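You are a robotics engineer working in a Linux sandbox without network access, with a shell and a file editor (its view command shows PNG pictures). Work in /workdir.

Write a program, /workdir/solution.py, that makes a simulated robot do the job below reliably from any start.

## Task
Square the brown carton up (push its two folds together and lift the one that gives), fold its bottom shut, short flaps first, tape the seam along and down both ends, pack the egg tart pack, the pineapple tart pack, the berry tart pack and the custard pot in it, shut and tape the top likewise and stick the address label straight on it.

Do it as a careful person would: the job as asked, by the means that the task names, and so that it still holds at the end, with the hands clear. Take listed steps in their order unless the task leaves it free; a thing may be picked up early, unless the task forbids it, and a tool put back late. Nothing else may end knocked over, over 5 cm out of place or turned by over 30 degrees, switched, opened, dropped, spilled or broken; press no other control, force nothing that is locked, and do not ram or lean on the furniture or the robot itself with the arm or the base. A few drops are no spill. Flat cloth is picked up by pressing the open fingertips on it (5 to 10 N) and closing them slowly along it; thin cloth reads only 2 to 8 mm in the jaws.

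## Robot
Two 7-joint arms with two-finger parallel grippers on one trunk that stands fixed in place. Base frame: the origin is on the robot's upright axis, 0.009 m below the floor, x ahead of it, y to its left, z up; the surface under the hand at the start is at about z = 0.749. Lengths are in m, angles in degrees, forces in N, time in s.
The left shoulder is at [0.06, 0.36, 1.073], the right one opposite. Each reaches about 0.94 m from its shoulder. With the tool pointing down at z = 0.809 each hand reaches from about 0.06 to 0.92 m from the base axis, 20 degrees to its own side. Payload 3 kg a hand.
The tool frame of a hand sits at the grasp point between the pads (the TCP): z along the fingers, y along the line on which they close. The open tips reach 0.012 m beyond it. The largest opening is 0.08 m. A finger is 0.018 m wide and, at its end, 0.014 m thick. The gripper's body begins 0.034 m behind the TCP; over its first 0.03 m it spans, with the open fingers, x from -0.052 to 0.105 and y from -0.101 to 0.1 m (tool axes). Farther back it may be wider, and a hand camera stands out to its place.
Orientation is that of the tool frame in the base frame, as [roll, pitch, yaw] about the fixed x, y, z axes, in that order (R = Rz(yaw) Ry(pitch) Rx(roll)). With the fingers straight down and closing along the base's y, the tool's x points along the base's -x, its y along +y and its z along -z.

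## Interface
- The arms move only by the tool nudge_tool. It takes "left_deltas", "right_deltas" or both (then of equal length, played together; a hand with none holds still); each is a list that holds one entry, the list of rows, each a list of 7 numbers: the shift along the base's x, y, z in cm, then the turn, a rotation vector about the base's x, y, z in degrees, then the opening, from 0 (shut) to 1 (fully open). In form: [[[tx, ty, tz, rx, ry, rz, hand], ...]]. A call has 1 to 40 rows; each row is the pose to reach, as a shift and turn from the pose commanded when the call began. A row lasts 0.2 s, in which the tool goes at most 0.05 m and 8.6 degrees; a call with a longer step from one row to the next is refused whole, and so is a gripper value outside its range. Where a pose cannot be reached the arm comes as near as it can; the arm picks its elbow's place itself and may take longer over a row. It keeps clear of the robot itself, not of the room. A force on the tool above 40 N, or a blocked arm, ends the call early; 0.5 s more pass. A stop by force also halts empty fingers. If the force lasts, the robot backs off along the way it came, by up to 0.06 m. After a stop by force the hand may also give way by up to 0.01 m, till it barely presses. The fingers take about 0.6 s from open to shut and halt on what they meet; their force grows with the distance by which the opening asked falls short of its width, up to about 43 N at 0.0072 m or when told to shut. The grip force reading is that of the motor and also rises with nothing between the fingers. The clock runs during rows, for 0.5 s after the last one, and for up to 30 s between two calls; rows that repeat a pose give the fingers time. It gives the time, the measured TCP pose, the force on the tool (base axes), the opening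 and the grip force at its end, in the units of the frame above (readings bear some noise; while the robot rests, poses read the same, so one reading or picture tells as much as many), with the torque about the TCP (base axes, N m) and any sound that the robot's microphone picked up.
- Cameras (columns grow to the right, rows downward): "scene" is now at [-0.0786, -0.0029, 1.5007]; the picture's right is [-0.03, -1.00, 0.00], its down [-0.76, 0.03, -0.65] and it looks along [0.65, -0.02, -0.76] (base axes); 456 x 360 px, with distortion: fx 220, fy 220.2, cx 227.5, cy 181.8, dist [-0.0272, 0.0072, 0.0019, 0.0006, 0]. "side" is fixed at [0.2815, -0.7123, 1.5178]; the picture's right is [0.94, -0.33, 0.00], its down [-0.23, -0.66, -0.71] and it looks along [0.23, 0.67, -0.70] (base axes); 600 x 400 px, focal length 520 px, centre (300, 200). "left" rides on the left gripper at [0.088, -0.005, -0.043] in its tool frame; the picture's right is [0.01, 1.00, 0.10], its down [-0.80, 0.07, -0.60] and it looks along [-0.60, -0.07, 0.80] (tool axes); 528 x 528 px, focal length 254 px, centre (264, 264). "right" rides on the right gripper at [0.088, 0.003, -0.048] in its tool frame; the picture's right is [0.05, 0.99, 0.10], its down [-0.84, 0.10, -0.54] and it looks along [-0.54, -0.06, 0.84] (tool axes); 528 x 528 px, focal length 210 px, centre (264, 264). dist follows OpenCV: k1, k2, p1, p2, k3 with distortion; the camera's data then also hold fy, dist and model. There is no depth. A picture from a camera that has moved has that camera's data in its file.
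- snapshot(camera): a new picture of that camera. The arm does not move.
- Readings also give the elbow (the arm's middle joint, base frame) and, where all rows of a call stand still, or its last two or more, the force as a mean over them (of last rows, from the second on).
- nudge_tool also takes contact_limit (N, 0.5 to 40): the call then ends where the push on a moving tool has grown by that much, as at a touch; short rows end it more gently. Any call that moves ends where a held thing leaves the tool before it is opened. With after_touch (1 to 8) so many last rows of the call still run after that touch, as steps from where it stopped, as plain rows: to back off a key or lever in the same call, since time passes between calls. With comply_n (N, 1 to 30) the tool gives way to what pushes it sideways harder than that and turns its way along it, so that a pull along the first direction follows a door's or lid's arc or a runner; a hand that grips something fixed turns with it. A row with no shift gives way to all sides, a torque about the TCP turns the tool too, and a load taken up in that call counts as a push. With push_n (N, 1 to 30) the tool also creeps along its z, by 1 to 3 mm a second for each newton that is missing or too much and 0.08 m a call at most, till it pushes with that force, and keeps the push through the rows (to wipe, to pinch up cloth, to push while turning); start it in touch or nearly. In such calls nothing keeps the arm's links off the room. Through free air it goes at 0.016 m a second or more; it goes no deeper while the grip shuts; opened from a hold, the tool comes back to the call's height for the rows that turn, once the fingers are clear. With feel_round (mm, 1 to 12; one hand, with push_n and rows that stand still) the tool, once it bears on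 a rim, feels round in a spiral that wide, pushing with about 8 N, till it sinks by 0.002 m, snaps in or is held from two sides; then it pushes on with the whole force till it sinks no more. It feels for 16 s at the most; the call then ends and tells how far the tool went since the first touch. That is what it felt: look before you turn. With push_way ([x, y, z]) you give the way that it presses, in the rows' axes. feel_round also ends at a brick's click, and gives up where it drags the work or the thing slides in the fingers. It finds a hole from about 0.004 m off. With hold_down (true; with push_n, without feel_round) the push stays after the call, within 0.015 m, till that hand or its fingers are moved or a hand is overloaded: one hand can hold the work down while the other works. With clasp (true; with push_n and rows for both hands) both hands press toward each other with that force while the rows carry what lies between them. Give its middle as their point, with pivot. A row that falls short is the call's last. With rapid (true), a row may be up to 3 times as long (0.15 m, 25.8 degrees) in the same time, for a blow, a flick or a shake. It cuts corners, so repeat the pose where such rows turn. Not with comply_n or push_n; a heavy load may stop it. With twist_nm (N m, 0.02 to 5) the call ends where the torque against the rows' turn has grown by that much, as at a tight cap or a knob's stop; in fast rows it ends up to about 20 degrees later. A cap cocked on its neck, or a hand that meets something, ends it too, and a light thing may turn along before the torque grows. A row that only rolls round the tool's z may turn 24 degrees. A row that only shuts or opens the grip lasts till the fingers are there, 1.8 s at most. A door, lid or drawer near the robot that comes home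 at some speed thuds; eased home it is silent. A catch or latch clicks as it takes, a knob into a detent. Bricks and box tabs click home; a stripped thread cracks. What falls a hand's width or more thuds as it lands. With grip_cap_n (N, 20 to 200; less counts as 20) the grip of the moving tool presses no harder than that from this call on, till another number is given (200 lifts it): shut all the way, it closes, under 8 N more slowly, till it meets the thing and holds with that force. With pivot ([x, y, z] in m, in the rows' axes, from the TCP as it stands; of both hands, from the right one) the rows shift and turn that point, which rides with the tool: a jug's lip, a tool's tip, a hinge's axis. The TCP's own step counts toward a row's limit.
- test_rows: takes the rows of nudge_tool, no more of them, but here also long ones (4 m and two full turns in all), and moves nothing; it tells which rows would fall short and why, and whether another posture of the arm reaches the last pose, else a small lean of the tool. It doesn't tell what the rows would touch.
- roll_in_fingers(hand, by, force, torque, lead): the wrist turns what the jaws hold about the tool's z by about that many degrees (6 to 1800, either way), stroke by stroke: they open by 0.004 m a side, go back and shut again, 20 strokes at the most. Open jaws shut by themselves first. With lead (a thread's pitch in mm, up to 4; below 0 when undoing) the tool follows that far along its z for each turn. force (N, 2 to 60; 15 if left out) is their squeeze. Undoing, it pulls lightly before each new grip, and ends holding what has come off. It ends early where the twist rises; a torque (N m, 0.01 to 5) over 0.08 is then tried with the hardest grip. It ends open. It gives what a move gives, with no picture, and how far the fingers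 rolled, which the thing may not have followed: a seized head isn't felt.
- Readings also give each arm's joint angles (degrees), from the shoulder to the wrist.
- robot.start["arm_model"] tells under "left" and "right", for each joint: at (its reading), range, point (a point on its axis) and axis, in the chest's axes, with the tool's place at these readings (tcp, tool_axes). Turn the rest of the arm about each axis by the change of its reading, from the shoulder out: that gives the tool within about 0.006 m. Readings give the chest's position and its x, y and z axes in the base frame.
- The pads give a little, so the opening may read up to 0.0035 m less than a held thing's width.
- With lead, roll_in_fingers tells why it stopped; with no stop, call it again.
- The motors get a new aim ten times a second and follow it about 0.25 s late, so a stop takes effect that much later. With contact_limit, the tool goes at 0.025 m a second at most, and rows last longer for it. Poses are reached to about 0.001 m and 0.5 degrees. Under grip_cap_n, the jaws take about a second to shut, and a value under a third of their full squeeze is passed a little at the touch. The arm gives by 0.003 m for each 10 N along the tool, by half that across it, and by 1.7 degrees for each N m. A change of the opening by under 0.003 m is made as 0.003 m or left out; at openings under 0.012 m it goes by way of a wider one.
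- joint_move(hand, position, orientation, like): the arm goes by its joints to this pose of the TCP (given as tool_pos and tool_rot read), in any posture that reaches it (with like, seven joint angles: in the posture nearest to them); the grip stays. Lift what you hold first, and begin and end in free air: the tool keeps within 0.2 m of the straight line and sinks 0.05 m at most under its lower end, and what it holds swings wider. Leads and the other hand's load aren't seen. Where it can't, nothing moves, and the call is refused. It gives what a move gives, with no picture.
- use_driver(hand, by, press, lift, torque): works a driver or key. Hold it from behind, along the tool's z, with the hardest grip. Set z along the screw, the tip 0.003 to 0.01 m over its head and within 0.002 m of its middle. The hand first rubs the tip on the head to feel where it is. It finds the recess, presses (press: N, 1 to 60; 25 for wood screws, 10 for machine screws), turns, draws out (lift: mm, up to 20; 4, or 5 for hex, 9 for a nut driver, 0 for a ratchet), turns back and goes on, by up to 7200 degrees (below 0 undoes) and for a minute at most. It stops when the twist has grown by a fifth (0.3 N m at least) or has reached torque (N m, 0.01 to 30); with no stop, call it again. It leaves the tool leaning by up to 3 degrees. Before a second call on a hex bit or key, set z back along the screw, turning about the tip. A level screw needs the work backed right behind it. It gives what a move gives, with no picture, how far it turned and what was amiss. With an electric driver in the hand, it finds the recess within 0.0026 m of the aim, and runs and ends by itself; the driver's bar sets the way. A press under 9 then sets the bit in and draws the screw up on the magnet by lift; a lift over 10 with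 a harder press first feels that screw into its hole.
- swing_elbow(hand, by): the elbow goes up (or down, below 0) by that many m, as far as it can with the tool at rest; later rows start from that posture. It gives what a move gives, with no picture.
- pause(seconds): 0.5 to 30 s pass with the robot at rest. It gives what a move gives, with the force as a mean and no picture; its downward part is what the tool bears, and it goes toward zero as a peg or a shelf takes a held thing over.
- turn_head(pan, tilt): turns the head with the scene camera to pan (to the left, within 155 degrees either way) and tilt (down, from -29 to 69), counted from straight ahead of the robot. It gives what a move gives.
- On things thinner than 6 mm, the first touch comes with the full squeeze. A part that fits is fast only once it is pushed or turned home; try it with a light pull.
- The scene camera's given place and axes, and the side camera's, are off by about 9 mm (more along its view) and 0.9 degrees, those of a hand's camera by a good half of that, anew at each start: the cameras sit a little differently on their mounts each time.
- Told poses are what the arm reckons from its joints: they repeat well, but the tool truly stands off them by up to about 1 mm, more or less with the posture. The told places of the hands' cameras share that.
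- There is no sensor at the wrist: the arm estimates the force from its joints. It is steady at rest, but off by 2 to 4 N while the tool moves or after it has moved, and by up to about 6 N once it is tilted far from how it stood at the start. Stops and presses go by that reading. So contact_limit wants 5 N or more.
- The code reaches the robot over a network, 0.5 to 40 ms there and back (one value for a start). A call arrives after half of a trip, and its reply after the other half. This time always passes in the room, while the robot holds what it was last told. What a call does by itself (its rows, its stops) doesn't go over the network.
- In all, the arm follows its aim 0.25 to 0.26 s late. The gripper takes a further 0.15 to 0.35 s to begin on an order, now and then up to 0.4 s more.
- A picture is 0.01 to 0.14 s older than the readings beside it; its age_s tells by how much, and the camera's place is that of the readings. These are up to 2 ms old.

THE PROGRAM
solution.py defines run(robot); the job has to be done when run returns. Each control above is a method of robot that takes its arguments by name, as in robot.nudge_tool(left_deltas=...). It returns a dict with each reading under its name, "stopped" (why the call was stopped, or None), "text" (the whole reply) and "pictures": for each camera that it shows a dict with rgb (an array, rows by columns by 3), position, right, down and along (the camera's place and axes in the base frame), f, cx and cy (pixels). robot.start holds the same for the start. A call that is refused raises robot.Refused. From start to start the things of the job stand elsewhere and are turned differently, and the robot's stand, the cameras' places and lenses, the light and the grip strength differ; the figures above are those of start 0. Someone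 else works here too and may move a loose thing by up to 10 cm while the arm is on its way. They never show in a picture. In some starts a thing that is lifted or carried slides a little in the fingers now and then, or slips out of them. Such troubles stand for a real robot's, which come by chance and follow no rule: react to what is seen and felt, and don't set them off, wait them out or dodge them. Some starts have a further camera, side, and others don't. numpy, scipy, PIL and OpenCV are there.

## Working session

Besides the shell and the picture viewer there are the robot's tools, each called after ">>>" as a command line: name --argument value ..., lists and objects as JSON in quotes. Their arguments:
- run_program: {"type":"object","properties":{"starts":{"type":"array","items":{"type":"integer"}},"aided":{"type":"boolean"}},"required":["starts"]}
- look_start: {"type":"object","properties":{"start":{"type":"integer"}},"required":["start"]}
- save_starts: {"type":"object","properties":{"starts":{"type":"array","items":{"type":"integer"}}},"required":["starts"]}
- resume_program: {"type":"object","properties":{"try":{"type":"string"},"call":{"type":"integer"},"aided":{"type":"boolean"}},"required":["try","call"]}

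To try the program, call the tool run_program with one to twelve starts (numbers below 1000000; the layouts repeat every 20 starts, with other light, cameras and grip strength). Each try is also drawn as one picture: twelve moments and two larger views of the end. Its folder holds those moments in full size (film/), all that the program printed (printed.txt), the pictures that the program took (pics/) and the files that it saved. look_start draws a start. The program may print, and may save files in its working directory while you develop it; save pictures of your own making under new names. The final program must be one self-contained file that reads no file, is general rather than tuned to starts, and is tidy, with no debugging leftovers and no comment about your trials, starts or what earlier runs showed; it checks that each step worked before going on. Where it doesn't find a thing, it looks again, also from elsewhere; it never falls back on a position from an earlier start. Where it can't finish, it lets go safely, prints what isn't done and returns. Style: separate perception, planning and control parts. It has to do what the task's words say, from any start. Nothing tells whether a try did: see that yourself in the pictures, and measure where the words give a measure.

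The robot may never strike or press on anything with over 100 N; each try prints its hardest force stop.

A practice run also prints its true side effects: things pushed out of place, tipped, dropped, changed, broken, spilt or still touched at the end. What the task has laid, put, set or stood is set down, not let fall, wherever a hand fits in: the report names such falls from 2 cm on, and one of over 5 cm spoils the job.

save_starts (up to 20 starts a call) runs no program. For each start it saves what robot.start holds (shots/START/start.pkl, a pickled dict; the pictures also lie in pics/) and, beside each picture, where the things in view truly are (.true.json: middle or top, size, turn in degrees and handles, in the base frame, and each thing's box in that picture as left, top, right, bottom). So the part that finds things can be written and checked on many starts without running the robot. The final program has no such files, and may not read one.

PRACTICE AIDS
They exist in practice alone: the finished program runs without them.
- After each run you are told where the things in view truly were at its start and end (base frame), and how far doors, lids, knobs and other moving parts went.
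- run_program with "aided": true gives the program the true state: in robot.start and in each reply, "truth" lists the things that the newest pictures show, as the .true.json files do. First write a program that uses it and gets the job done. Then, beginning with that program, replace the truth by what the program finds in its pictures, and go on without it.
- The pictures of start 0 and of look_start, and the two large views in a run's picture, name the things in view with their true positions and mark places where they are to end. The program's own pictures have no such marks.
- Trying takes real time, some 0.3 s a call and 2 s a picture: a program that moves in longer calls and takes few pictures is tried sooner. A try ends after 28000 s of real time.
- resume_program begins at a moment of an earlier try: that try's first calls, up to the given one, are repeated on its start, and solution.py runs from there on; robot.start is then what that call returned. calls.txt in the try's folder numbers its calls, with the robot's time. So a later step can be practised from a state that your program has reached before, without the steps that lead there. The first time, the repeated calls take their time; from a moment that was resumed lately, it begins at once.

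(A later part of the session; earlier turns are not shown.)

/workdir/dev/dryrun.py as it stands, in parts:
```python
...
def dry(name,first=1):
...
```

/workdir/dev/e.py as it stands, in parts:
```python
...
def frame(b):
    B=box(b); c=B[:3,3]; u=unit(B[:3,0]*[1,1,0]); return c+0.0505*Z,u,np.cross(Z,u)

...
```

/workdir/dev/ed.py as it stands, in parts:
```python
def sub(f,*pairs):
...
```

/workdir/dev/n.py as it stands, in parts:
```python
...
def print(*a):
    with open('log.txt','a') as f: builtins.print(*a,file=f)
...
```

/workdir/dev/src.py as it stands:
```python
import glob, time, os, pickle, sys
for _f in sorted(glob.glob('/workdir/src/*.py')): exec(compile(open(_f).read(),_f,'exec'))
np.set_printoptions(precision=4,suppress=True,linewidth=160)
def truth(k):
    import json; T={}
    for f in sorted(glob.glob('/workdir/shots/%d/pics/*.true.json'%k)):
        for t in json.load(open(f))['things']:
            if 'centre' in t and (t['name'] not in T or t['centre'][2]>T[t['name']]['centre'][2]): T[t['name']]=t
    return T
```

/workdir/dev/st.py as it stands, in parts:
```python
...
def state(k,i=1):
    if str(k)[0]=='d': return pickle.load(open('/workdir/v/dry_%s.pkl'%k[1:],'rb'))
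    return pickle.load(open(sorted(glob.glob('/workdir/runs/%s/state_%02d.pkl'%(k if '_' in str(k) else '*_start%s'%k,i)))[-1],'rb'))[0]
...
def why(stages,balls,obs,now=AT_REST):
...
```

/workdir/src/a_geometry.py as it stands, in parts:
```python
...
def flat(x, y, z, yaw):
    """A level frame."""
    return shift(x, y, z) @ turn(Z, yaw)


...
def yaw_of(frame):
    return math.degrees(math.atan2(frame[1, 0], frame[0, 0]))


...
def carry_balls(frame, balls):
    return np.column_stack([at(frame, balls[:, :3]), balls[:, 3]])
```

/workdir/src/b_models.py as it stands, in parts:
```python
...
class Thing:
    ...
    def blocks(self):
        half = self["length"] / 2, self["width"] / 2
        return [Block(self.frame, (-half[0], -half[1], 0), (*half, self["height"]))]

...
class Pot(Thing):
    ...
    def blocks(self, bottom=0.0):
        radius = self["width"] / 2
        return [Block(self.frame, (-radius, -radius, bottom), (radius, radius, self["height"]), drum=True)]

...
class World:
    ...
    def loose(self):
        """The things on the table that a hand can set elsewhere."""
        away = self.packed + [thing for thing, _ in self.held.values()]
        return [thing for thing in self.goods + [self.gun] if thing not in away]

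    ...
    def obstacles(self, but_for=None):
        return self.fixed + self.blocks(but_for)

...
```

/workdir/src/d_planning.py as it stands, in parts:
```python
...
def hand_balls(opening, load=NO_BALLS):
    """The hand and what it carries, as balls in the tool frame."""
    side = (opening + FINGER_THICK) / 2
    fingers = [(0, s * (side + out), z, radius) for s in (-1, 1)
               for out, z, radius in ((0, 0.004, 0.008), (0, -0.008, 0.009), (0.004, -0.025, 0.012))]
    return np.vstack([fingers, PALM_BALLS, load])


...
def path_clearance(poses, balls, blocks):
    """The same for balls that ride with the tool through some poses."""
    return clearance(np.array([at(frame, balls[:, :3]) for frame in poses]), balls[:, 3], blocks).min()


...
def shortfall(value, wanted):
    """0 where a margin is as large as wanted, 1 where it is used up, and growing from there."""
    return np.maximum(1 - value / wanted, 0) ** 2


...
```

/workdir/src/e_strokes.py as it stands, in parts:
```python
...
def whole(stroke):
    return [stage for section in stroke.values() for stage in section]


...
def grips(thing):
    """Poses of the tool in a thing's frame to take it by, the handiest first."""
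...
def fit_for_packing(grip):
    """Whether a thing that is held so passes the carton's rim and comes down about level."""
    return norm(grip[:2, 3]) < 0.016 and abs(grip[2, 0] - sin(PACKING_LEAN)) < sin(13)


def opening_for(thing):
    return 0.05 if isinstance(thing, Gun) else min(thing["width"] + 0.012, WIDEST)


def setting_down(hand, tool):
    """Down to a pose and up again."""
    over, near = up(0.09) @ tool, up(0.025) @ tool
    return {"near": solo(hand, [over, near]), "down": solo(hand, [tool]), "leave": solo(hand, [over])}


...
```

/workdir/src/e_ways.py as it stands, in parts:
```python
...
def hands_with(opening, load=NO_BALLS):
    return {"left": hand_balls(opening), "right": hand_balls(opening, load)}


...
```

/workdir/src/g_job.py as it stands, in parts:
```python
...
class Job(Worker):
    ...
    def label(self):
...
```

```bash
cd /workdir && cat src/e_strokes.py; cat dev/dryrun.py; cat dev/dr dev/go dev/ov dev/lg
```

```text
# ======================================================================================
# Planning: the strokes of the hands
#
# A stage is {hand: pose}; a hand that it doesn't name waits. A stroke is {section: stages}.
# ======================================================================================

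END = {"left": -1, "right": 1}    # at which end of the carton's x axis each hand works
PACKING_LEAN = 11                 # a hand that leans away from its camera by this much fits into the carton


def tips(place, pointing, camera_side):
    """The tool's pose with its fingertips at a place."""
    return aim(np.array(place, float), pointing, camera_side) @ shift(0, 0, -TIP)


def both(pose_at_end, *arguments):
    return {hand: pose_at_end(end, *arguments) for hand, end in END.items()}


def solo(hand, poses):
    return [{hand: frame} for frame in poses]


def moved(stage, motion):
    return {hand: motion @ frame for hand, frame in stage.items()}


def up(height):
    return shift(0, 0, height)


def whole(stroke):
    return [stage for section in stroke.values() for stage in section]


def squaring(blank, press=0.005):
    """One hand bears against the -x fold; the other lifts the +x fold and bends the creases past square."""
    holder, lifter = HANDS if blank.frame[1, 0] < 0 else HANDS[::-1]

    def on_folds(angle, gap=0.0):
        swell = np.interp(angle, (0, 90), (0, 0.004))
        gap += swell + np.interp(angle, (15, 40), (-0.008, 0))
        slide, lean = 0.16 * (1 - cos(min(angle, 80))), np.interp(angle, (40, 75, 100), (3, 32, 46))
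        radius = 0.16 - np.interp(angle, (90, 103, 140), (0, press, 0))
        low = shift(slide - blank.FOLD - gap, 0, np.interp(lean, (3, 32, 46), (0.003, 0.016, 0.031)))
        high = shift(0.04 + slide + gap + radius * cos(angle), 0, 0.004 + swell + radius * sin(angle))
        return {holder: blank.frame @ low @ turn(Y, -lean) @ tips((-FINGER_HALF, 0, 0), -Z, -X),
                lifter: blank.frame @ high @ turn(Y, np.interp(angle, (10, 90), (-3, -45)))
                @ tips((FINGER_HALF, 0, -0.007), -Z, X)}

    beside, along = on_folds(2, 0.015), blank.frame[:3, 0]
    back = [up(0.003 + press) @ on_folds(angle)[lifter] for angle in (125, 110, 95, 80)]
    return {"near": [moved(beside, up(0.11)), moved(beside, up(0.02)), beside],
            "lift": [on_folds(angle) for angle in (2, 9, 15, 20, 30)],
            "raise": [on_folds(angle) for angle in (45, 60, 70, 80, 85, 90, 95, 100, 103)],
            "make way": solo(holder, [shift(way) @ on_folds(103)[holder]
                                      for way in (0.01 * Z - 0.015 * along, 0.2 * Z - 0.14 * along)]),
            "bend": solo(lifter, [on_folds(angle)[lifter] for angle in (110, 120, 130, 140)]),
            "leave": solo(lifter, back + [shift(0.03 * along + 0.05 * Z) @ back[-1]])}


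def carry_path(carton, goal, lift):
    """The carton on its way to another place and side."""
    steps = max(1, round(abs(goal["tip"] - carton["tip"]) / 10), round(apart(carton.frame, goal.frame)[1] / 10))
    return [carton.but(up(lift) @ blend(carton.frame, goal.frame, part), tip=carton["tip"] * (1 - part) + goal["tip"] * part)
            for part in np.linspace(0, 1, steps + 1)] + [goal]


def along_with(stage, carton, path):
    return [moved(stage, later.middle() @ inv(carton.middle())) for later in path]


def clasping(carton, goal, squeeze=0.005):
    """Both hands press on the end walls and carry the carton.

    They point down, unless flaps stand in their way or they are to roll it by a quarter turn.
    """
    def on_wall(end, gap):
        wall = carton.deck() @ shift(end * (carton.HALF[0] + gap), 0, 0)
        if goal["tip"] != carton["tip"]:
            hold = shift(0, -0.02 if carton["tip"] % 180 else -0.04, -0.04) @ turn(X, 45)
        elif carton["tip"] % 180 == 0 and carton[carton.upper_end() + "+y"] < 80:
            hold = up(-0.03)
        else:
            return wall @ tips((0, 0, -0.03), -Z - 0.05 * end * X, end * X) @ shift(FINGER_HALF, 0, 0)
        return wall @ hold @ tips(ORIGIN, -end * X * cos(8) - Z * sin(8), Z) @ shift(-FINGER_HALF, 0, 0)

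    near = [moved(both(on_wall, 0.035), up(0.07)), both(on_wall, 0.015), both(on_wall, 0.006)]
    carry = along_with(both(on_wall, -squeeze), carton, carry_path(carton, goal, 0.018))
    off = [along_with(both(on_wall, gap), carton, [goal])[0] for gap in (0.015, 0.035)]
    return {"near": near, "squeeze": [both(on_wall, -squeeze)], "carry": carry[:-1], "lower": carry[-1:],
            "leave": [off[0], moved(off[1], up(0.07))]}


def tipping(carton, goal):
    """The right hand takes the lying carton by its upper long flap and tips it onto its bottom."""
    pinch = carton.deck() @ tips((0.075, 0.018 - carton.FLAP - carton.WALL / 2, -0.002), Y - X, -Y)
    tip = along_with({"right": pinch}, carton, carry_path(carton, goal, 0.0005))
    return {"near": solo("right", [pinch @ up(-0.08), pinch]), "tip": tip,
            "leave": solo("right", [tip[-1]["right"] @ up(-0.08)])}


def splaying(carton):
    """Both hands bend the long top flaps outward, so that a hand fits between them."""
    def on_flap(end, out, height):
        return (carton.deck() @ tips((0, -end * out, height), -Z * cos(15) + end * Y * sin(15), -end * Y)
                @ shift(-FINGER_HALF, 0, 0))

    bend = [both(on_flap, 0.0815 + 0.055 * sin(angle) - 0.002 * cos(angle), 0.055 * cos(angle) + 0.002 * (sin(angle) - 1))
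            for angle in range(0, 91, 15)]
    return {"near": [both(on_flap, 0.065, 0.14), both(on_flap, 0.065, 0.056)], "bend": bend,
            "leave": bend[:2:-1] + [both(on_flap, 0.11, 0.14)]}


def folding_shorts(carton, angles, camera_sides=(-1, -1)):
    """The inner finger of each hand bends a short flap in, to its angle ({end: angle})."""
    def on_flap(end, out, height):
        return (carton.deck() @ shift(end * out, 0, height) @ turn(Y, 8 * end)
                @ tips((end * WIDEST / 2, 0, 0), -Z, camera_sides[end > 0] * Y))

    def bent(end, least_height):
        angle = angles[end]
        return on_flap(end, 0.1217 - 0.036 * sin(angle) + 0.002 * cos(angle),
                       max(0.036 * cos(angle) + 0.002 * sin(angle) - 0.006, least_height))

    near = [both(on_flap, *spot) for spot in ((0.18, 0.13), (0.155, 0.1), (0.15, 0.055))]
    bend = [both(on_flap, *spot) for spot in ((0.138, 0.055), (0.118, 0.05), (0.104, 0.035), (0.1, 0.01))]
    return {"near": near, "bend": bend + [both(bent, -0.006), both(bent, -1)], "leave": [bend[-1], near[1], near[0]]}


def on_long_flap(end, carton, angle):
    """Shut fingers behind a long flap: the left hand's at +y, the right hand's at -y."""
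    radius, lean = np.interp(angle, (0, 45, 90), (0.08, 0.055, 0.05)), np.interp(angle, (0, 60), (12, 25))
    spot = 0, end * (radius * sin(angle) - 0.0815), radius * cos(angle) - np.interp(angle, (0, 45), (0.017, 0.002))
    tool = tips(spot, -Z * cos(lean) + end * (Y * sin(lean) - X * sin(20)), -end * Y)
    inward = end * Y * cos(max(angle, 0)) - Z * sin(max(angle, 0))
    return carton.deck() @ shift(-inward * (0.002 + abs(inward @ tool[:3, :2]) @ (FINGER_HALF, FINGER_THICK))) @ tool


def folding_longs(carton, behind, catch):
    """Both hands bend the long flaps shut, from an angle behind them.

    With `catch`, the right hand holds both short flaps down until the first long flap lies over them.
    """
    def stages(*angles):
        return [both(on_long_flap, carton, angle) for angle in angles]

    half = stages(*np.linspace(behind, 40, 7))
    above = {hand: frame @ up(-0.07) for hand, frame in half[0].items()}
    stroke = {"near": [above], "half": half}
    if catch:
        over, *down = (carton.deck() @ tips((s, -0.045, height), -Z, -Y)
                       for s, height in ((0, 0.09), (-0.012, 0.045), (0, 0.02), (0, -0.004)))
        stroke = {"near": [{"left": above["left"], "right": over}] + solo("right", down),
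                  "first": solo("left", [stage["left"] for stage in half]) + solo("right", [over]),
                  "half": solo("right", [up(0.03) @ above["right"]] + [stage["right"] for stage in [above] + half])}
    return {**stroke, "bend": stages(60, 75, 85, 92, 97), "leave": stages(50) + [moved(*stages(10), up(0.05))]}


GUN_GRIP = shift(-0.048, -0.018, Gun.MIDDLE + 0.001) @ turn(Y, -28) @ aim(ORIGIN, -Z, X)


def taping(carton, grip=GUN_GRIP):
    """The roller goes up the +x wall, along the seam and down the -x wall while the left hand holds the carton.

    The gun can yield in the jaws, so a few degrees of `pry` keep its roller pressed on.
    """
    def roller(s, height, slope, pry=0):
        tool = aim(np.array([s, 0, height]), -Y, X * cos(slope) - Z * sin(slope)) @ shift(-Gun.ROLLER) @ grip
        return {"right": carton.deck() @ turn(Y, pry, tool[:3, 3]) @ tool}

    def over_edge(s, first, slopes, pries):
        return [roller(s + 0.0175 * cos(angle), 0.0175 * sin(angle) - 0.006, slope, pry)
                for angle, slope, pry in zip(range(first, first + 91, 15), slopes, pries)]

    def astride(side, height, lean=0):
        return {"left": carton.deck() @ tips((-0.1, side, height), -Z * cos(lean) + X * sin(lean), -X)}

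    def beside(side, height):
        return {"left": carton.deck() @ tips((0.04, side, height), -Z + 0.1 * (X - Y), Y - X)}

    return {"hold": [{**astride(0, 0.1, 22), **roller(0.18, -0.01, 80)}, astride(0, 0.004, 22), astride(0, 0.001),
                     astride(0, -0.005)],
            "near": [roller(0.16, -0.048, 80), roller(0.145, -0.048, 80)],
            "first end": [roller(0.1365, -0.048, 80, 4)] + over_edge(0.118, 0, [80] * 7, (7, 7, 6.5, 5.5, 4, 2, 0)),
            "tack": [roller(0.07, 0.0118, 82)],
            "make way": [astride(0, 0.05), astride(0.22, 0.09)],
            "seam": [roller(0, 0.011, 70), roller(-0.06, 0.011, 50), roller(-0.1, 0.011, 34, 1)],
            "come back": [beside(0.13, 0.05), beside(0.05, 0.015)],
            "hold again": [beside(0.05, -0.005)],
            "last end": over_edge(-0.118, 90, np.linspace(30, 24, 7), (1.5, 1.5, 1.5, 1.5, 1, 0.5, 0))
            + [roller(s, height, 24) for s, height in ((-0.133, -0.007), (-0.129, -0.008), (-0.129, -0.041))],
            "cut": [roller(s, -0.046, slope) for s, slope in ((-0.129, 44), (-0.127, 49), (-0.125, 51), (-0.122, 52), (-0.119, 53))],
            "leave": [roller(-0.165, -0.04, 45), beside(0.05, 0.06)]}


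def grips(thing):
    """Poses of the tool in a thing's frame to take it by, the handiest first."""
    if isinstance(thing, Gun):
        return [GUN_GRIP]
    offsets = dict.fromkeys(np.array([0, 0.18, -0.18, 0.45, -0.45, 0.72, -0.72]) * (thing["length"] - thing["width"]))
    return [turn(Z, yaw) @ tips((offset, 0, thing["height"] - 0.016), -Z * cos(lean) + X * sin(lean), X)
            for offset in offsets for lean in (PACKING_LEAN, 0, -6) for yaw in range(0, 360, max(thing.period, 45))]


def fit_for_packing(grip):
    """Whether a thing that is held so passes the carton's rim and comes down about level."""
    return norm(grip[:2, 3]) < 0.016 and abs(grip[2, 0] - sin(PACKING_LEAN)) < sin(13)


def opening_for(thing):
    return 0.05 if isinstance(thing, Gun) else min(thing["width"] + 0.012, WIDEST)


def setting_down(hand, tool):
    """Down to a pose and up again."""
    over, near = up(0.09) @ tool, up(0.025) @ tool
    return {"near": solo(hand, [over, near]), "down": solo(hand, [tool]), "leave": solo(hand, [over])}


def packing(carton, hand, thing, grip, end, floor, camera_side):
    """Lower a thing onto a floor in the carton; at an end (-1 or 1), push it there, where the hand doesn't fit."""
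    def inside(s, height, tilt):
        return (carton.frame @ shift(s, -0.003 * camera_side, height) @ turn(Y, -tilt)
                @ tips(ORIGIN, -Z * cos(PACKING_LEAN) + camera_side * Y * sin(PACKING_LEAN), camera_side * Y))

    s, tilt = 0.029 * end, 12 * end or 4 * (floor < 0.02)
    lowest = thing.but(inside(s, 0, tilt) @ inv(grip)).blocks()[0].corners()[:, 2].min()
    height = carton.frame[2, 3] + floor + 0.001 - lowest
    stroke = {"near": [inside(s, 0.24, tilt), inside(s, height + 0.02, tilt)], "down": [inside(s, height, tilt)],
              "clear": [inside(0.7 * s, height + 0.03, tilt)]}
    if end:
        low = max(0.022, thing["height"] - 0.022)
        stroke["behind"] = [inside(-0.018 * end, level, -6 * end) for level in (height + 0.03, low)]
        stroke["push"] = [inside(0.008 * end, low - 0.004, 8 * end)]
    stroke["leave"] = [inside(0, 0.13, 0), inside(0, 0.24, 0)]
    return {section: solo(hand, poses) for section, poses in stroke.items()}


def on_label(frame, heading, camera_side, slope, out=0.0, height=0.0):
    """The right hand at a side of the label's free end, one finger over it and one under it."""
    way = turn(Z, heading)[:3, 0]
    spot = np.array([-0.048, -0.02 * np.sign(heading), height]) - out * way
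    return {"right": frame @ tips(spot, way * cos(slope) - Z * sin(slope), camera_side * np.cross(way, Z))}


def peeling(label, hold, slope):
    """`hold` is the hand's heading against the label and the side of its camera."""
    pinch = on_label(label.frame, *hold, slope)
    return {"near": [on_label(label.frame, *hold, slope, 0.04, height) for height in (0.08, 0)], "pinch": [pinch],
            "peel": [moved(pinch, shift(height * Z - back * label.frame[:3, 0]))
                     for back, height in ((0.01, 0.005), (0.03, 0.015), (0.05, 0.045), (0.06, 0.1))]}


def sticking(spot, hold, slope):
    """The right hand lays the label on a spot; the left presses it on while the right lets go, and then all over."""
    def presser(x, y, height):
        away = np.sign(hold[0]) * Y
        return {"left": spot @ tips(x * X + y * away + (height + 0.003) * Z, -Z * cos(20) - away * sin(20), away)}

    def holder(out, height):
        return on_label(spot, *hold, slope, out, height)

    return {"lay": [{**holder(0, 0.09), **presser(0, 0.1, 0.1)}, holder(0, 0.016)],
            "near": [presser(0.01, 0.01, 0.015)], "pin": [presser(0.01, 0.01, -0.003)],
            "let go": [holder(0, 0.022), holder(0.05, 0.022)], "leave": [holder(0.06, 0.08), presser(0.01, 0.01, 0.015)],
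            "rub": [presser(x, y, height) for x, y in ((0.025, 0.025), (-0.025, 0.025), (-0.025, -0.025), (0.025, -0.025))
                    for height in (0.015, -0.003, -0.003, 0.015)] + [presser(0, 0.03, 0.07)]}


def viewpoint(place, bearing, height=0.27):
    """A hand that points down, its camera seeing a place from that side."""
    side = turn(Z, bearing)[:3, 0]
    return tips(place + 0.6 * height * side + height * Z, -Z, side)


def survey_poses(hand, twist):
    """Poses from which a hand's camera sees the table from all sides."""
    mirror = np.array([1, -END[hand], 1])
    return [tips(mirror * place, mirror * pointing, at(turn(Z, twist), mirror * side)) for place, pointing, side in (
        ((0.57, 0.31, 1.05), -Z, (-0.15, 1, 0)), ((0.6, 0.38, 1.06), -Z, -X), ((0.65, 0.22, 1.03), (-0.52, 0, -0.85), -X),
        ((0.48, 0.1, 1.04), -Z, (-1, 0.3, 0)), ((0.58, 0.12, 1.06), -Z, (-0.4, -1, 0)), ((0.51, 0.09, 1.05), (0, -0.56, -0.83), -Y))]


"""offline whole-job planning test from saved states: dryrun.py run_dir[:first] ..."""
from src import *
import src, traceback
V=os.environ.get('V')
class Fake:
    class Refused(Exception): pass
    def __init__(s,job): s.job=job; a=job.arms; s.q=a.joints(); s.cmd=dict(a.aim); s.w={h:a.width(h) for h in HANDS}; s.t=0; s.notes=[]
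    def where(s):
        fr=[f for f in traceback.extract_stack() if 'g_job' in f.filename][-1]; return fr.name+':'+fr.line.replace('arms.','').replace('stroke','').replace('self.','').replace('"','')[:22]
    def read(s):
        r={'stopped':None,'heard':'rip, '*9+'snap'*('[stage]' in s.where() or 'cut' in s.where())}; w=s.where()
        for h in HANDS:
            r[h+'_tool_pos']=s.cmd[h][:3,3]; r[h+'_tool_rot']=Rotation.from_matrix(s.cmd[h][:3,:3]).as_euler('xyz',degrees=True)
            r[h+'_joint angles']=s.q[h]; r[h+'_gripper_width']=s.w[h]; r[h+'_grip_force']=9; r[h+'_wrist_force']=20*unit((s.cmd[h]-s.cmd[OTHER[h]])[:3,3])*('squeeze' in w or '[carry' in w or '[lower' in w)
        return r
    def check(s,h,Q,travel):
        W=s.job.world; C,R=body_balls(h,Q,hand_balls(s.w[h],W.load(h))); w=s.where()
        obs=[('fixed%d'%i,[b]) for i,b in enumerate(W.fixed) if (i or travel) and not (i==2 and 'peel' in w)]+[(t.name[:3],t.blocks()) for t in W.loose()+[W.carton]*(travel or 'take' in w or 'set_down' in w) if not (('take' in w or 'set_down' in w) and t is s.job.cur)]
        for n,B in obs:
            c=clearance(C,R,B).min()
            if c<-.001: s.notes.append('%s-%s%.0f@%s'%(h[0],n,1000*c,w))
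    def nudge_tool(s,**a):
        for h in HANDS:
            if h+'_deltas' in a:
                rows=np.array(a[h+'_deltas'][0]); P=[pose(s.cmd[h][:3,3]+r[:3]/100,Rotation.from_rotvec(r[3:6],degrees=True).as_matrix()@s.cmd[h][:3,:3]) for r in rows]
                Q,miss=follow(h,s.q[h][None],P); Q=Q[0]; m=np.minimum(Q-JOINT_LOW,JOINT_HIGH-Q).min()
                if miss[0]>.002 or m<2: s.notes.append('%s-reach%.0f,%.0f@%s'%(h[0],1000*miss[0],m,s.where()))
                s.q[h],s.cmd[h],s.w[h]=Q[-1],P[-1],rows[-1,6]*WIDEST; W=s.job.world
                for t in W.loose()+[t for t,_ in W.held.values() if t is not W.label]:
                    if s.job.hand_with(t)==h or min(b.distance(P[-1][:3,3]) for b in t.blocks())<0: s.w[h]=max(s.w[h],t['width'])
                s.check(h,Q,False)
        s.t+=.2*len(rows)+.5; return s.read()
    def joint_move(s,hand,like,**a):
        s.check(hand,np.linspace(s.q[hand],like,20),True); s.q[hand]=np.array(like); s.cmd[hand]=tool_pose(hand,s.q[hand]); s.t+=2; return s.read()
    def pause(s,seconds): s.t+=seconds; return s.read()
Eyes.views=lambda s,c:[]; Eyes.still_there=lambda *a:True; src.recognise=lambda *a,**k:True
for n in ('measure_hold',): setattr(Eyes,n,lambda *a,**k:False)
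t0_,s0_=Worker.take,Worker.set_down
def take(s,t,*a,**k): s.cur=t; return t0_(s,t,*a,**k)
def set_down(s,t,f,*a,**k): s.cur=t; s.arms.robot.notes.append('>'+t.name[:3]); return s0_(s,t,f,*a,**k)
Worker.take,Worker.set_down=take,set_down
def dry(name,first=1):
    old,_,T=pickle.load(open('/workdir/runs/%s/state_%02d.pkl'%(name,first),'rb')); t0=time.time()
    class R: start=old.arms.reading
    job=Job(R); 
    for k,v in vars(job.world).items(): vars(old.world).setdefault(k,v)
    vars(job).update(vars(old)); job.arms.robot=F=Fake(job); job.cur=None; out=name
    if first==1 and not os.environ.get('KEEP'): 
        job.eyes.survey=lambda:0; job.survey(); del job.eyes.survey; out+=' W%s L%s%.0f'%((1000*at(inv(WORK_PLACE),job.work_place[:3,3])[:2]).round(),(1000*at(inv(job.work_place),job.lying_place[:3,3])[:2]).round(),yaw_of(job.lying_place))
    for i,(n,step) in enumerate(job.steps()):
        if i>=first:
            t1=time.time()
            try: step()
            except Trouble as e: F.notes.append('TROUBLE %s <%s>'%(e,' '.join(f.name for f in traceback.extract_tb(e.__traceback__)[1:]))); i=-i
            if time.time()-t1>12: F.notes.append('%ds'%(time.time()-t1))
            if F.notes: out+=' |%d '%abs(i)+' '.join(dict.fromkeys(F.notes)); F.notes=[]
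            if i<0: break
    print(out,'t%d (%ds)'%(F.t,time.time()-t0),flush=True); job.arms.robot=None; pickle.dump(job,open('/workdir/v/dry_%s.pkl'%name.split('start')[1],'wb'))
if __name__=='__main__':
    for a in sys.argv[1:]:
        a=a.split(':'); dry(a[0] if '_' in a[0] else sorted(glob.glob('/workdir/runs/*_start%s/state_01.pkl'%a[0]))[-1].split('/')[-2],*map(int,a[1:]))
#!/bin/bash
# dev/dr starts... : offline dry runs, 2 at a time
cd /workdir/dev; export OMP_NUM_THREADS=1 OPENBLAS_NUM_THREADS=1; printf "%s\n" "$@" | xargs -P2 -n1 python3 dryrun.py 2>&1 | tail -40 | cut -c1-700
#!/bin/bash
# dev/go first last [state_run] : write the dev stub
printf "import sys; sys.path.insert(0,'/workdir/dev')\nimport run as dev\ndef run(robot): dev.main(robot,%s,%s,%s,%s)\n" $1 $2 "$([ -n "$3" ] && echo "'$3'" || echo None)" ${4:-2} > /workdir/solution.py
cd /workdir/dev && python3 -c "import run" && mkdir -p /workdir/bak && cat /workdir/src/*.py > /workdir/bak/$(ls /workdir/runs | tail -1 | cut -c1-3)_next.py
#!/bin/bash
# dev/ov run starts... : troubles only
r=$1; shift; for k in "$@"; do echo "--- $k"; awk '/^== /{s=$2} /!!|! |slid|out of reach|stopped|reach cost 0.[789]|Error/{print s":"$0}' /workdir/runs/${r}_start$k/log.txt | grep -v "touch(\*\[down\]) .*hand): touch\|refused\|cut short\|slid.*\[ *-\?[01]\. *-\?[01]\. -[3-6]\.\]" | sed "s/ [a-z]\{2,3\}-\?[0-9]\+//g; s/, /,/g; s/  */ /g; s/the force on the tool passed its limit at//; s/(the readings.*//; s/'stopped': //" | cut -c1-150; done
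#!/bin/bash
# dev/lg run first last : log of these steps, without uninformative lines
awk -v a=$2 -v b=$3 '/^== [0-9]/{s=$2} s>=a&&s<=b' /workdir/runs/$1/log.txt | grep -v "^  \.[0-9]* \(grip(openings\|eyes\.\|reach\)[^!]*$" | sed "s/move(\[//; s/\], [0-9.]*\(, settle=2\)\?)//; s/move(stages, speed)/roll/; s/{'heard': //; s/, /,/g; s/  */ /g" | cut -c1-${4:-170}
```

```bash
cd /workdir && cat src/b_models.py; cat dev/run.py; cat dev/st.py dev/ed.py
```

```text
# ======================================================================================
# The things
# ======================================================================================

class Thing:
    """A thing with a frame under its middle, and measures from which its blocks follow."""
    SHIFTS, TURNS = {"x": X, "y": Y, "z": Z}, {"roll": X, "pitch": Y, "yaw": Z}
    period = 180    # the least turn after which it looks the same

    def __init__(self, name, colour, **measures):
        self.name, self.colour, self.measures, self.frame = name, colour, measures, pose()

    def __getitem__(self, measure):
        return self.measures[measure]

    def blocks(self):
        half = self["length"] / 2, self["width"] / 2
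        return [Block(self.frame, (-half[0], -half[1], 0), (*half, self["height"]))]

    def coloured_blocks(self):
        return self.blocks()

    def balls(self):
        return np.vstack([block.balls() for block in self.blocks()])

    def but(self, frame=None, **measures):
        """A copy with another frame or other measures."""
        twin = copy.copy(self)
        twin.frame, twin.measures = self.frame if frame is None else frame, {**self.measures, **measures}
        return twin

    def varied(self, name, steps):
        """A copy with one freedom or measure changed by so many mm or degrees."""
        if name in self.SHIFTS:
            return self.but(self.frame @ shift(self.SHIFTS[name] * steps / 1000))
        if name in self.TURNS:
            return self.but(self.frame @ turn(self.TURNS[name], steps))
        return self.but(**{name: self[name] + steps / (1000 if name in ("length", "width", "height") else 1)})

    def offset_from(self, twin):
        """How far any part of the thing lies from where a copy's frame would put it."""
        corners = np.vstack([block.corners() for block in self.blocks()])
        return norm(at(twin.frame @ inv(self.frame), corners) - corners, axis=1).max()

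    def become(self, twin):
        self.frame, self.measures = twin.frame, twin.measures


class Pack(Thing):
    def __init__(self, name, colour):
        super().__init__(name, colour, length=0.111, width=0.056, height=0.034)


class Pot(Thing):
    period = 15

    def __init__(self):
        super().__init__("custard pot", "blue", width=0.056)

    def __getitem__(self, measure):
        return self.measures["width"]    # it is as tall as it is wide

    def blocks(self, bottom=0.0):
        radius = self["width"] / 2
        return [Block(self.frame, (-radius, -radius, bottom), (radius, radius, self["height"]), drum=True)]

    def coloured_blocks(self):
        return self.blocks(self["height"] - 0.006)

    def offset_from(self, twin):
        return apart(self.frame, twin.frame)[0]


class Gun(Thing):
    """The tape gun on its side, x toward the roller that presses the tape on."""
    period = 360
    MIDDLE, ROLLER = 0.029, np.array([0.141, -0.05, 0.029])

    def __init__(self):
        super().__init__("tape gun", "red to orange", width=0.022)

    def blocks(self):
        return [Block(self.frame, (-0.151, -0.0285, 0.016), (-0.025, -0.0075, 0.041)),
                Block(self.frame, (-0.0172, -0.044, 0.006), (0.0908, 0.064, 0.055), drum=True),
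                Block(self.frame, (0.022, -0.005, 0), (0.052, 0.025, 0.058), drum=True),
                Block(self.frame, (0.08, -0.0625, 0), (0.154, -0.02, 0.055))]

    def coloured_blocks(self):
        return self.blocks()[:2]


class Label(Thing):
    """x points from its free end toward the feeder."""
    FEEDER_HEIGHT = 0.075

    def __init__(self):
        super().__init__("address label", "white", length=0.115, width=0.077, height=0.0002)

    def feeder(self):
        return Block(self.frame, (-0.034, -0.06, -self.FEEDER_HEIGHT), (0.086, 0.06, 0))


class Blank(Thing):
    """The carton while it lies flat, x toward the fold that gives: the one far from the slots in its upper layer."""
    FOLD = 0.2
    SLOTS = np.array([[(x, y, 0.01) for y in (-0.11, -0.09, -0.07, 0.07, 0.09, 0.11)] for x in np.arange(-0.046, -0.032, 0.001)])

    def __init__(self):
        super().__init__("flat carton", "brown")

    def blocks(self, bottom=0.0):
        return [Block(self.frame, (-0.196, -0.131, bottom), (0.199, 0.131, 0.0115)),
                Block(self.frame, (-self.FOLD, -0.05, bottom), (self.FOLD, 0.05, 0.0115))]

    def coloured_blocks(self):
        return self.blocks(0.006)


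class Carton(Thing):
    """The opened carton, x along its seams.

    `tip` is its turn about x: 0 upright, -90 with its top toward +y, -180 bottom up. `skew` is how far it is
    out of square. The flaps are named by their end and side; 0 is in line with the wall, 90 is shut.
    """
    HALF = np.array([0.1237, 0.0837])
    BOARD, WALL, FLAP = 0.004, 0.101, 0.08
    SIDES = {"+x": 0, "+y": 90, "-x": 180, "-y": 270}

    def __init__(self):
        flaps = {end + side: 0 for end in ("bottom", "top") for side in self.SIDES}
        super().__init__("carton", "brown", tip=-90, skew=0, **flaps)

    def _boards(self, middle):
        boards = []
        for side, angle in self.SIDES.items():
            short = side[1] == "x"
            way = turn(Z, angle)[:3, 0] * (self.HALF[int(not short)] - self.BOARD / 2)
            skew = turn(Z, self["skew"])
            wall = middle @ (shift(way) @ skew if short else shift(at(skew, way))) @ turn(Z, angle)
            corner = np.array([self.BOARD / 2, self.HALF[int(short)] - self.BOARD, self.WALL / 2])
            boards.append(Block(wall, -corner, corner))
            for end, over in (("top", 0), ("bottom", 180)):
                hinge = wall @ turn(X, over) @ shift(0, 0, corner[2] - short * self.BOARD) @ turn(Y, -self[end + side])
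                half = corner[0], corner[1] - short * 0.003
                boards.append(Block(hinge, (-half[0], -half[1], 0), (*half, self.FLAP)))
        return boards

    def middle(self):
        """The frame in the middle between its walls, z toward its top."""
        tipped = turn(X, self["tip"])
        return self.frame @ shift(0, 0, -min(board.corners()[:, 2].min() for board in self._boards(tipped))) @ tipped

    def blocks(self):
        return self._boards(self.middle())

    def bent(self, end, **angles):
        """A copy with the short (x) or long (y) flaps at an end bent to an angle."""
        return self.but(**{end + sign + axis: angle for axis, angle in angles.items() for sign in "+-"})

    def upper_end(self):
        return "bottom" if self["tip"] == -180 else "top"

    def deck(self):
        """The level frame in the middle of its upper face, flaps shut."""
        rise = (self.WALL + self.BOARD) / 2 if self["tip"] % 180 == 0 else self.HALF[1]
        return pose(self.middle()[:3, 3] + rise * Z, self.frame[:3, :3])


class World:
    """What is known of the table and the things on it."""

    def __init__(self):
        self.goods = [Pack("egg tart pack", "yellow"), Pack("pineapple tart pack", "lime"),
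                      Pack("berry tart pack", "pink"), Pot()]
        self.carton, self.gun, self.label = Blank(), Gun(), Label()
        self.table, self.feeder, self.height = None, None, 0.745
        # Until the table has been seen, the arms keep well above it.
        self.fixed = [Block(pose(), (0.2, -1, 0), (1.3, 1, 0.84)), Block(pose(), (0.78, -1, 0), (1.3, 1, 1.02))]
        self.packed, self.held = [], {}    # held: {hand: (thing, the tool's pose in the thing's frame)}

    def loose(self):
        """The things on the table that a hand can set elsewhere."""
        away = self.packed + [thing for thing, _ in self.held.values()]
        return [thing for thing in self.goods + [self.gun] if thing not in away]

    def blocks(self, but_for=None):
        things = self.loose() + [self.carton] if self.table else []
        return [block for thing in things if thing is not but_for for block in thing.blocks()]

    def obstacles(self, but_for=None):
        return self.fixed + self.blocks(but_for)

    def hiding(self, thing):
        """The blocks that may stand between a camera and a thing."""
        return [block for other in self.goods + [self.gun, self.carton] if other.colour != thing.colour
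                for block in other.blocks()]

    def lose(self, hand):
        """What a hand held has left it, and should lie about under it."""
        thing, _ = self.held.pop(hand)
        thing.frame = flat(*thing.frame[:2, 3], self.height, yaw_of(thing.frame))

    def load(self, hand, but_for=None):
        """What a hand holds, as balls in its tool frame."""
        thing, grip = self.held.get(hand, (but_for, None))
        if thing is but_for:
            return NO_BALLS
        return thing.but(inv(grip)).balls()


"""dev wrapper: logs, state pickles, truth comparison"""
import sys; sys.path.insert(0,'/workdir/dev')
import src
from src import *
import traceback, copyreg
def log(*a):
    with open('log.txt','a') as f: print(*a,file=f)
class Spy:
    def __init__(s,robot): s.r=robot; s.start=robot.start; s.Refused=robot.Refused; s.last=robot.start; s.mute=0; s.n=0; s.T={}; s.seen={}; s.t=robot.start['time_s']
    def __getattr__(s,name):
        def call(**a):
            try: r=getattr(s.r,name)(**a)
            except s.Refused as e: log('  ! refused',name,str(e)[:60],*([a['hand'],s.last[a['hand']+'_joint angles'],np.round(a['like'])] if 'like' in a else [])); raise
            s.n+=1; s.t=r.get('time_s',s.t); s.last={**s.last,**r}
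            if name not in('snapshot',): s.seen={}
            for t in r.get('truth',[]): s.T[t['name']]=s.seen[t['name']]=t
            if s.mute: return r
            if name=='nudge_tool' or r.get('stopped') or r.get('heard') or a.get('seconds',0)>1:
                fr=[f for f in traceback.extract_stack() if 'g_job' in f.filename]; line=fr[-1].line.replace('arms.','').replace('stroke','').replace('self.','').replace('"','')[:34] if fr else ''
                ex={k[:28]:v for k,v in r.items() if not k.startswith(('left_','right_','chest','head','time','text','truth','pict')) and 'joints allow' not in k and 'so far' not in k and 'stopped in' not in k and v}
                if 'stopped' in ex: ex['stopped']=ex['stopped'].replace('stopped in ','').replace('the force on the tool changed by as much as was asked','touch').split('; the commanded')[0][:150]
                ang=' '.join(''.join(w[0] if w!='back' else 'k' for w in n.split()[2:])+'%.0f'%t['now'] for n,t in sorted(s.seen.items()) if abs(t.get('now',0))>2 and abs(t.get('now',0)-90)>2 and n.split()[-2:] not in (['back','wall'],['right','wall']))
                log('  .%d'%s.n,line,*['%s%s w%.1f'%(h[0].upper(),np.round(r[h+'_wrist_force']).astype(int).tolist(),1000*r[h+'_gripper_width'])+('g%.0f'%r[h+'_grip_force'])*(r[h+'_grip_force']>.5 and r[h+'_gripper_width']>.012) for h in HANDS if h+'_deltas' in a or name!='nudge_tool'],ang,'!'+str(ex) if ex else '')
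            return r
        return call
def true_frame(T,thing):
    g=lambda n: np.array(T[n]['centre']) if n in T else None
    if isinstance(thing,Carton):
        f,k,l,r=[g('brown carton'+n) for n in ('',' back wall',' left wall',' right wall')]
        c=(l+r)/2 if l is not None and r is not None else (f+k)/2 if f is not None and k is not None else None
        return None if c is None or 'brown carton' not in T else flat(*c,math.degrees(math.atan2(*(r-l)[1::-1])) if l is not None and r is not None else T['brown carton']['yaw'])
    t=T.get('brown carton' if isinstance(thing,Blank) else thing.name.replace('tape','red tape'))
    return t and flat(*t['centre'],t.get('yaw',0)+90*isinstance(thing,Label))@shift(.08*isinstance(thing,Blank),0,0)
def err(T,thing):
    F=true_frame(T,thing)
    if F is None: return 'no truth'
    return 'err %.1f,%.1f,%.1f'%(*1000*at(inv(F),thing.frame[:3,3])[:2],wrap(yaw_of(thing.frame)-yaw_of(F),thing.period)*(thing.period>20))
def instrument(spy,job):
    scores=[]; f0,r0,v0,s0,p0,u0=src.fit,src.recognise,Eyes.views,Eyes.still_there,Arms.reach,Arms.plan
    def fit(*a,**k): r=f0(*a,**k); scores.append(r); return r
    def dump(tag,thing,views,free):
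        pickle.dump(dict(thing=thing.but(),free=free,others=job.world.hiding(thing),T=dict(spy.T),corr=job.eyes.corrections,views=[{k:v for k,v in w.__dict__.items() if k in('camera','rgb','lens','told','covered')} for w in views]),open('%s_%04d.pkl'%(tag,spy.n),'wb'))
    def recognise(world,thing,views,freedoms=PLACE,anywhere=False):
        if len(views)<5: dump('look',thing,views,freedoms)
        scores.clear(); before=thing.but(); ok=r0(world,thing,views,freedoms,anywhere)
        if len(views)<5 or not ok: log(' see#%d'%spy.n,thing.name[:9],''.join(v.camera[0] for v in views),*['%.2f'%r[1] for r in scores],'moved %.0f'%(1000*thing.offset_from(before)),err(spy.T,thing),*['%s=%.3g'%(m,thing[m]) for m in freedoms if m in thing.measures],'' if ok else '! FAILED')
        return ok
    def still(self,thing,cameras):
        V=[]; self.views=lambda c:(V.extend(v0(self,c)),V)[1]; ok=s0(self,thing,cameras); del self.views; dump('still',thing,V,PLACE)
        log(' still#%d'%spy.n,thing.name[:9],'%.2f'%scores[-1][1],'off %.0f'%(1000*scores[-1][0].offset_from(thing)),err(spy.T,thing),'' if ok else '! NO'); return ok
    c0=src.calibrate
    def calibrate(views):
        pickle.dump(dict(T=dict(spy.T),views=[{k:v for k,v in w.__dict__.items() if k in('camera','rgb','lens','told','covered')} for w in views]),open('survey_%04d.pkl'%spy.n,'wb')); return c0(views)
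    src.calibrate=calibrate
    last=[0]
    def plan(self,stages,alone=False):
        r=u0(self,stages,alone)
        if not alone: last[0]=r[1]
        return r
    def reach(self,stages):
        try: p0(self,stages)
        finally:
            if last[0]>.55: log(' reach cost %.2f'%last[0])
    k0=Arms._call; slid={}
    def _call(self,control,**a):
        k0(self,control,**a)
        for hand,(thing,grip) in self.world.held.items():
            t=spy.seen.get(thing.name.replace('tape','red tape'))
            if t and control!='snapshot' and not isinstance(thing,Label):
                c=at(thing.frame,0,0,.029 if isinstance(thing,Gun) else thing['height']/2); d=1000*(np.array(t['centre'])-c)@thing.frame[:3,:3]
                if norm(d-slid.get(thing.name,ORIGIN))>(5 if isinstance(thing,Gun) else 3): log('  ~slid',thing.name[:9],d.round(),'tilt',t.get('tilt'),'(%.0f)'%math.degrees(math.acos(min(1,thing.frame[2,2])))); slid[thing.name]=d
    Arms._call=_call
    src.fit,src.recognise,Eyes.still_there,Arms.reach,Arms.plan=fit,recognise,still,reach,plan
    src.print=lambda *a:(log('!!',*a),print(*a))
def save(job,spy,i):
    r=job.arms.robot; job.arms.robot=None; rd=job.arms.reading; job.arms.reading={k:v for k,v in rd.items() if k!='pictures'}
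    pickle.dump((job,spy.n,spy.T),open('state_%02d.pkl'%i,'wb')); job.arms.robot=r; job.arms.reading=rd
def main(robot,first=0,last=99,state=None,attempts=2):
    spy=Spy(robot); job=Job(spy); t0=time.time(); src.ATTEMPTS=attempts
    if state:
        job,spy.n,spy.T=pickle.load(open('/workdir/runs/%s/state_%02d.pkl'%(state,first),'rb')); job.arms.robot=spy
    instrument(spy,job)
    for i,(name,step) in enumerate(job.steps()):
        if first<=i<=last:
            log('== %d %s @%d t%.0f (%ds)'%(i,name,spy.n,spy.t,time.time()-t0))
            try: job.attempt(step)
            except Trouble as e: log('!!! gave up',e); print('gave up at',i,name); save(job,spy,99); return
            except Exception: log('!!!',traceback.format_exc()[-900:]); print('crash at',i); save(job,spy,99); return
            if i==0:
                W=job.world; log(' h %.4f'%W.height,'(%.4f)'%(spy.T['brown carton']['centre'][2]-.002) if spy.T else '','work',job.work_place[:2,3],*[t.name[:3]+err(spy.T,t)[3:] for t in W.goods+[W.gun,W.label,W.carton]])
            save(job,spy,i+1)
    if last>50: job.let_go()
    log('== end @%d t%.0f (%ds)'%(spy.n,spy.t,time.time()-t0))
def exp(robot,state,i,n=0):
    """experiment from any moment, with the job saved before step i"""
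    spy=Spy(robot); job,_,spy.T=pickle.load(open('/workdir/runs/%s/state_%02d.pkl'%(state,i),'rb')); spy.n=n
    job.arms.__init__(spy,job.world); instrument(spy,job); k=[0]
    def snap(*cams):
        for c in cams or ['scene']: cv2.imwrite('x%02d_%s.png'%(k[0],c),spy.snapshot(camera=c)['pictures'][c]['rgb'][...,::-1])
        k[0]+=1
    def tr(*names): log('    T',*[(n[-9:],t.get('centre'),t.get('yaw'),t.get('tilt'),t.get('now')) for n in names for t in [spy.seen.get(n,{})]])
    return job,job.arms,job.world,snap,tr
from ptest import *
def state(k,i=1):
    if str(k)[0]=='d': return pickle.load(open('/workdir/v/dry_%s.pkl'%k[1:],'rb'))
    return pickle.load(open(sorted(glob.glob('/workdir/runs/%s/state_%02d.pkl'%(k if '_' in str(k) else '*_start%s'%k,i)))[-1],'rb'))[0]
def mkviews(D):
    V=[]
    for d in D['views']:
        v=View.__new__(View); vars(v).update(d); v.frame=v.told; v.masks={}; V.append(v)
        if 'corr' in D: v.correct(*D['corr'][v.camera])
    return V
def survey(k):
    D=pickle.load(open(sorted(glob.glob('/workdir/runs/*_start%s/survey_*.pkl'%k))[-1],'rb')); V=mkviews(D); M,spots=calibrate(V)
    for c in CAMERAS:
        W=white_balance([v for v in V if v.camera==c]); [v.correct(M[c],W) for v in V if v.camera==c]
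    return V,spots,D['T']
def why(stages,balls,obs,now=AT_REST):
    g,c=plan_stroke(stages,now,balls,obs); out='%.2f'%c
    if g:
        rows=subdivide(stages,.04,10); B={}
        for h in g:
            Q,miss=follow(h,g[h][None],rows[h]); Q=Q[0]; m=np.minimum(Q-JOINT_LOW,JOINT_HIGH-Q); m[:,3]=np.minimum(Q[:,3]-35,2*(JOINT_HIGH[3]-Q[:,3])); i,j=np.unravel_index(m.argmin(),m.shape); B[h]=C,R=body_balls(h,Q,balls[h])
            out+=' %s[j%d=%.0f@%d/%d link%.0f col%.0f miss%.0f]'%(h[0],j+1,Q[i,j],i,len(Q),1000*clearance(C[:,:12],R[:12],obs+ROBOT_BLOCKS).min(),1000*column_gap(C,R).min(),1000*miss[0])
        if len(B)>1: gp=gap_between(*B.values()); out+=' gap%.0f@%d'%(1000*gp.min(),gp.argmin())
    return out
def sub(f,*pairs):
    import glob
    p=f if '/' in f else glob.glob('/workdir/src/%s*.py'%f)[0]; s=open(p).read()
    for a,b in zip(pairs[::2],pairs[1::2]):
        if '...»' in a:
            x,y=a.split('...»'); i=s.index(x); j=s.index(y,i+len(x)); s=s[:i]+b+s[j:]
        else:
            assert s.count(a)==1,(s.count(a),a); s=s.replace(a,b)
    open(p,'w').write(s)
```

```bash
cd /workdir/dev && cat > /tmp/t1.py <<'E'
import sys; sys.path.insert(0,'/workdir/dev')
import dryrun
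from dryrun import *
c0=src.choose_grip
def cg(world,thing,joints,obs):
    r=c0(world,thing,joints,obs)
    print('grip',thing.name,thing.frame[:2,3].round(3),round(yaw_of(thing.frame)),r and (r[0],r[1][:3,3].round(3),round(math.degrees(math.asin(r[1][2,0]))),fit_for_packing(r[1])))
    return r
src.choose_grip=cg
dry(sorted(glob.glob('/workdir/runs/*_start20/state_01.pkl'))[-1].split('/')[-2])
E
OMP_NUM_THREADS=1 python3 /tmp/t1.py 2>&1 | tail -30 | cut -c1-400
```

```text
grip egg tart pack [0.352 0.189] 75 ('right', array([ 0.002, -0.   ,  0.03 ]), 11, np.True_)
grip tape gun [ 0.548 -0.327] -4 ('right', array([-0.048, -0.018,  0.03 ]), 28, np.False_)
grip tape gun [ 0.51 -0.42] 30 ('right', array([-0.048, -0.018,  0.03 ]), 28, np.False_)
grip tape gun [ 0.59 -0.4 ] 15 ('right', array([-0.048, -0.018,  0.03 ]), 28, np.False_)
grip egg tart pack [0.41 0.22] 105 ('left', array([-0.002,  0.   ,  0.03 ]), 11, np.True_)
grip pineapple tart pack [0.646 0.089] 55 ('left', array([0.001, 0.   , 0.031]), -6, np.False_)
grip pineapple tart pack [0.65 0.08] 55 ('left', array([0.001, 0.   , 0.031]), -6, np.False_)
070_start20 W[-15. -40.] L[  0. -10.]-64 |1 >egg >tap |3 >tap |7 >tap |12 >pin TROUBLE the pineapple tart pack sits askew in the fingers <pack_next expect> t436 (46s)
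```

```bash
cd /workdir/dev && python3 - <<'E'
from ed import sub
sub('e_w','''        hands = [carry_balls(thing.frame @ grip, hand_balls(opening_for(thing), WRIST_BALLS)) for grip in grips(thing)[:6]]
''','''        hands = [carry_balls(thing.frame @ grip, hand_balls(opening_for(thing), WRIST_BALLS))
                 for grip in grips(thing)[:8] if isinstance(thing, Gun) or fit_for_packing(grip)]
''')
E
OMP_NUM_THREADS=1 python3 /tmp/t1.py 2>&1 | tail -30 | cut -c1-300
```

```text
grip egg tart pack [0.352 0.189] 75 ('right', array([ 0.002, -0.   ,  0.03 ]), 11, np.True_)
grip tape gun [ 0.548 -0.327] -4 ('right', array([-0.048, -0.018,  0.03 ]), 28, np.False_)
grip tape gun [ 0.51 -0.42] 30 ('right', array([-0.048, -0.018,  0.03 ]), 28, np.False_)
grip tape gun [ 0.59 -0.4 ] 15 ('right', array([-0.048, -0.018,  0.03 ]), 28, np.False_)
grip egg tart pack [0.41 0.22] 105 ('left', array([-0.002,  0.   ,  0.03 ]), 11, np.True_)
grip pineapple tart pack [0.646 0.089] 55 ('left', array([0.001, 0.   , 0.031]), -6, np.False_)
grip pineapple tart pack [0.65 0.08] 55 ('left', array([0.001, 0.   , 0.031]), -6, np.False_)
070_start20 W[-15. -40.] L[  0. -10.]-64 |1 >egg >tap |3 >tap |7 >tap |12 >pin TROUBLE the pineapple tart pack sits askew in the fingers <pack_next expect> t436 (46s)
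```

```bash
cd /workdir/dev && cat > /tmp/t2.py <<'E'
import sys; sys.path.insert(0,'/workdir/dev')
from st import *
job=state('d20'); W=job.world; W.held={}; t=W.goods[1]; t.frame=flat(.646,.089,W.height,55)
print([ (g.name[:3],g.frame[:2,3].round(3)) for g in W.goods], W.carton.frame[:2,3], W.label.frame[:3,3])
for g in grips(t)[:8]:
    way=[up(h)@t.frame@g for h in (0,.015,.04,.09)]; B=hand_balls(opening_for(t),WRIST_BALLS)
    rooms=[round(1000*path_clearance(way,B,o)) for o in (W.fixed[1:],W.carton.blocks(),[b for x in W.loose() if x is not t for b in x.blocks()])]
    print(rooms,[why(whole(setting_down(h,t.frame@g)),hands_with(.068),W.obstacles()) for h in HANDS])
E
python3 /tmp/t2.py | cut -c1-250
```

```text
[('egg', array([ 0.468, -0.005])), ('pin', array([0.646, 0.089])), ('ber', array([0.508, 0.256])), ('cus', array([0.601, 0.258]))] [ 0.5055 -0.0821] [ 0.7766 -0.2911  0.8244]
[48, -14, 74] ['0.68 l[j2=76@3/7 link15 col266 miss0]', '0.73 r[j7=-196@0/7 link15 col329 miss0]']
[35, -21, 66] ['0.19 l[j7=96@3/7 link42 col282 miss0]', '0.16 r[j4=56@3/7 link41 col375 miss0]']
[42, 10, 69] ['0.25 l[j2=75@3/7 link37 col270 miss0]', '0.41 r[j7=-178@6/7 link27 col372 miss0]']
[42, -29, 69] ['0.60 l[j2=-78@3/7 link19 col325 miss0]', '0.34 r[j4=75@3/7 link27 col344 miss0]']
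[39, 20, 67] ['0.18 l[j2=67@3/7 link44 col274 miss0]', '0.27 r[j7=-186@0/7 link35 col375 miss0]']
[46, -28, 72] ['0.96 l[j2=-78@3/7 link7 col307 miss0]', '0.44 r[j2=53@3/7 link21 col334 miss0]']
[43, -6, 70] ['0.55 l[j2=70@3/7 link19 col267 miss0]', '0.86 r[j7=-197@3/7 link11 col334 miss0]']
[40, -20, 68] ['0.22 l[j2=45@3/7 link36 col318 miss0]', '0.15 r[j4=62@3/7 link40 col369 miss0]']
```

```bash
cd /workdir/dev && python3 - <<'E'
from ed import sub
sub('e_w','''            options.append((shortfall(room, 0.007) + 1.2 * rank / len(candidates) + 30 * (opening_for(thing) - opening), grip, opening))
''','''            awkward = rank / len(candidates) + 0.8 * (not fit_for_packing(grip)) + 30 * (opening_for(thing) - opening)
            options.append((shortfall(room, 0.007) + awkward, grip, opening))
''')
E
./dr 20 27 && ./go 0 99 "" 4
```

```text
070_start27 W[0. 0.] L[ 0. 30.]-64 |1 >ber >tap |2 >ber |7 >tap |18 >tap |21 >tap t759 (35s)
070_start20 W[-15. -40.] L[  0. -10.]-64 |1 >egg >tap |3 >tap |7 >tap |18 >tap |20 >tap |21 >tap t776 (50s)
```

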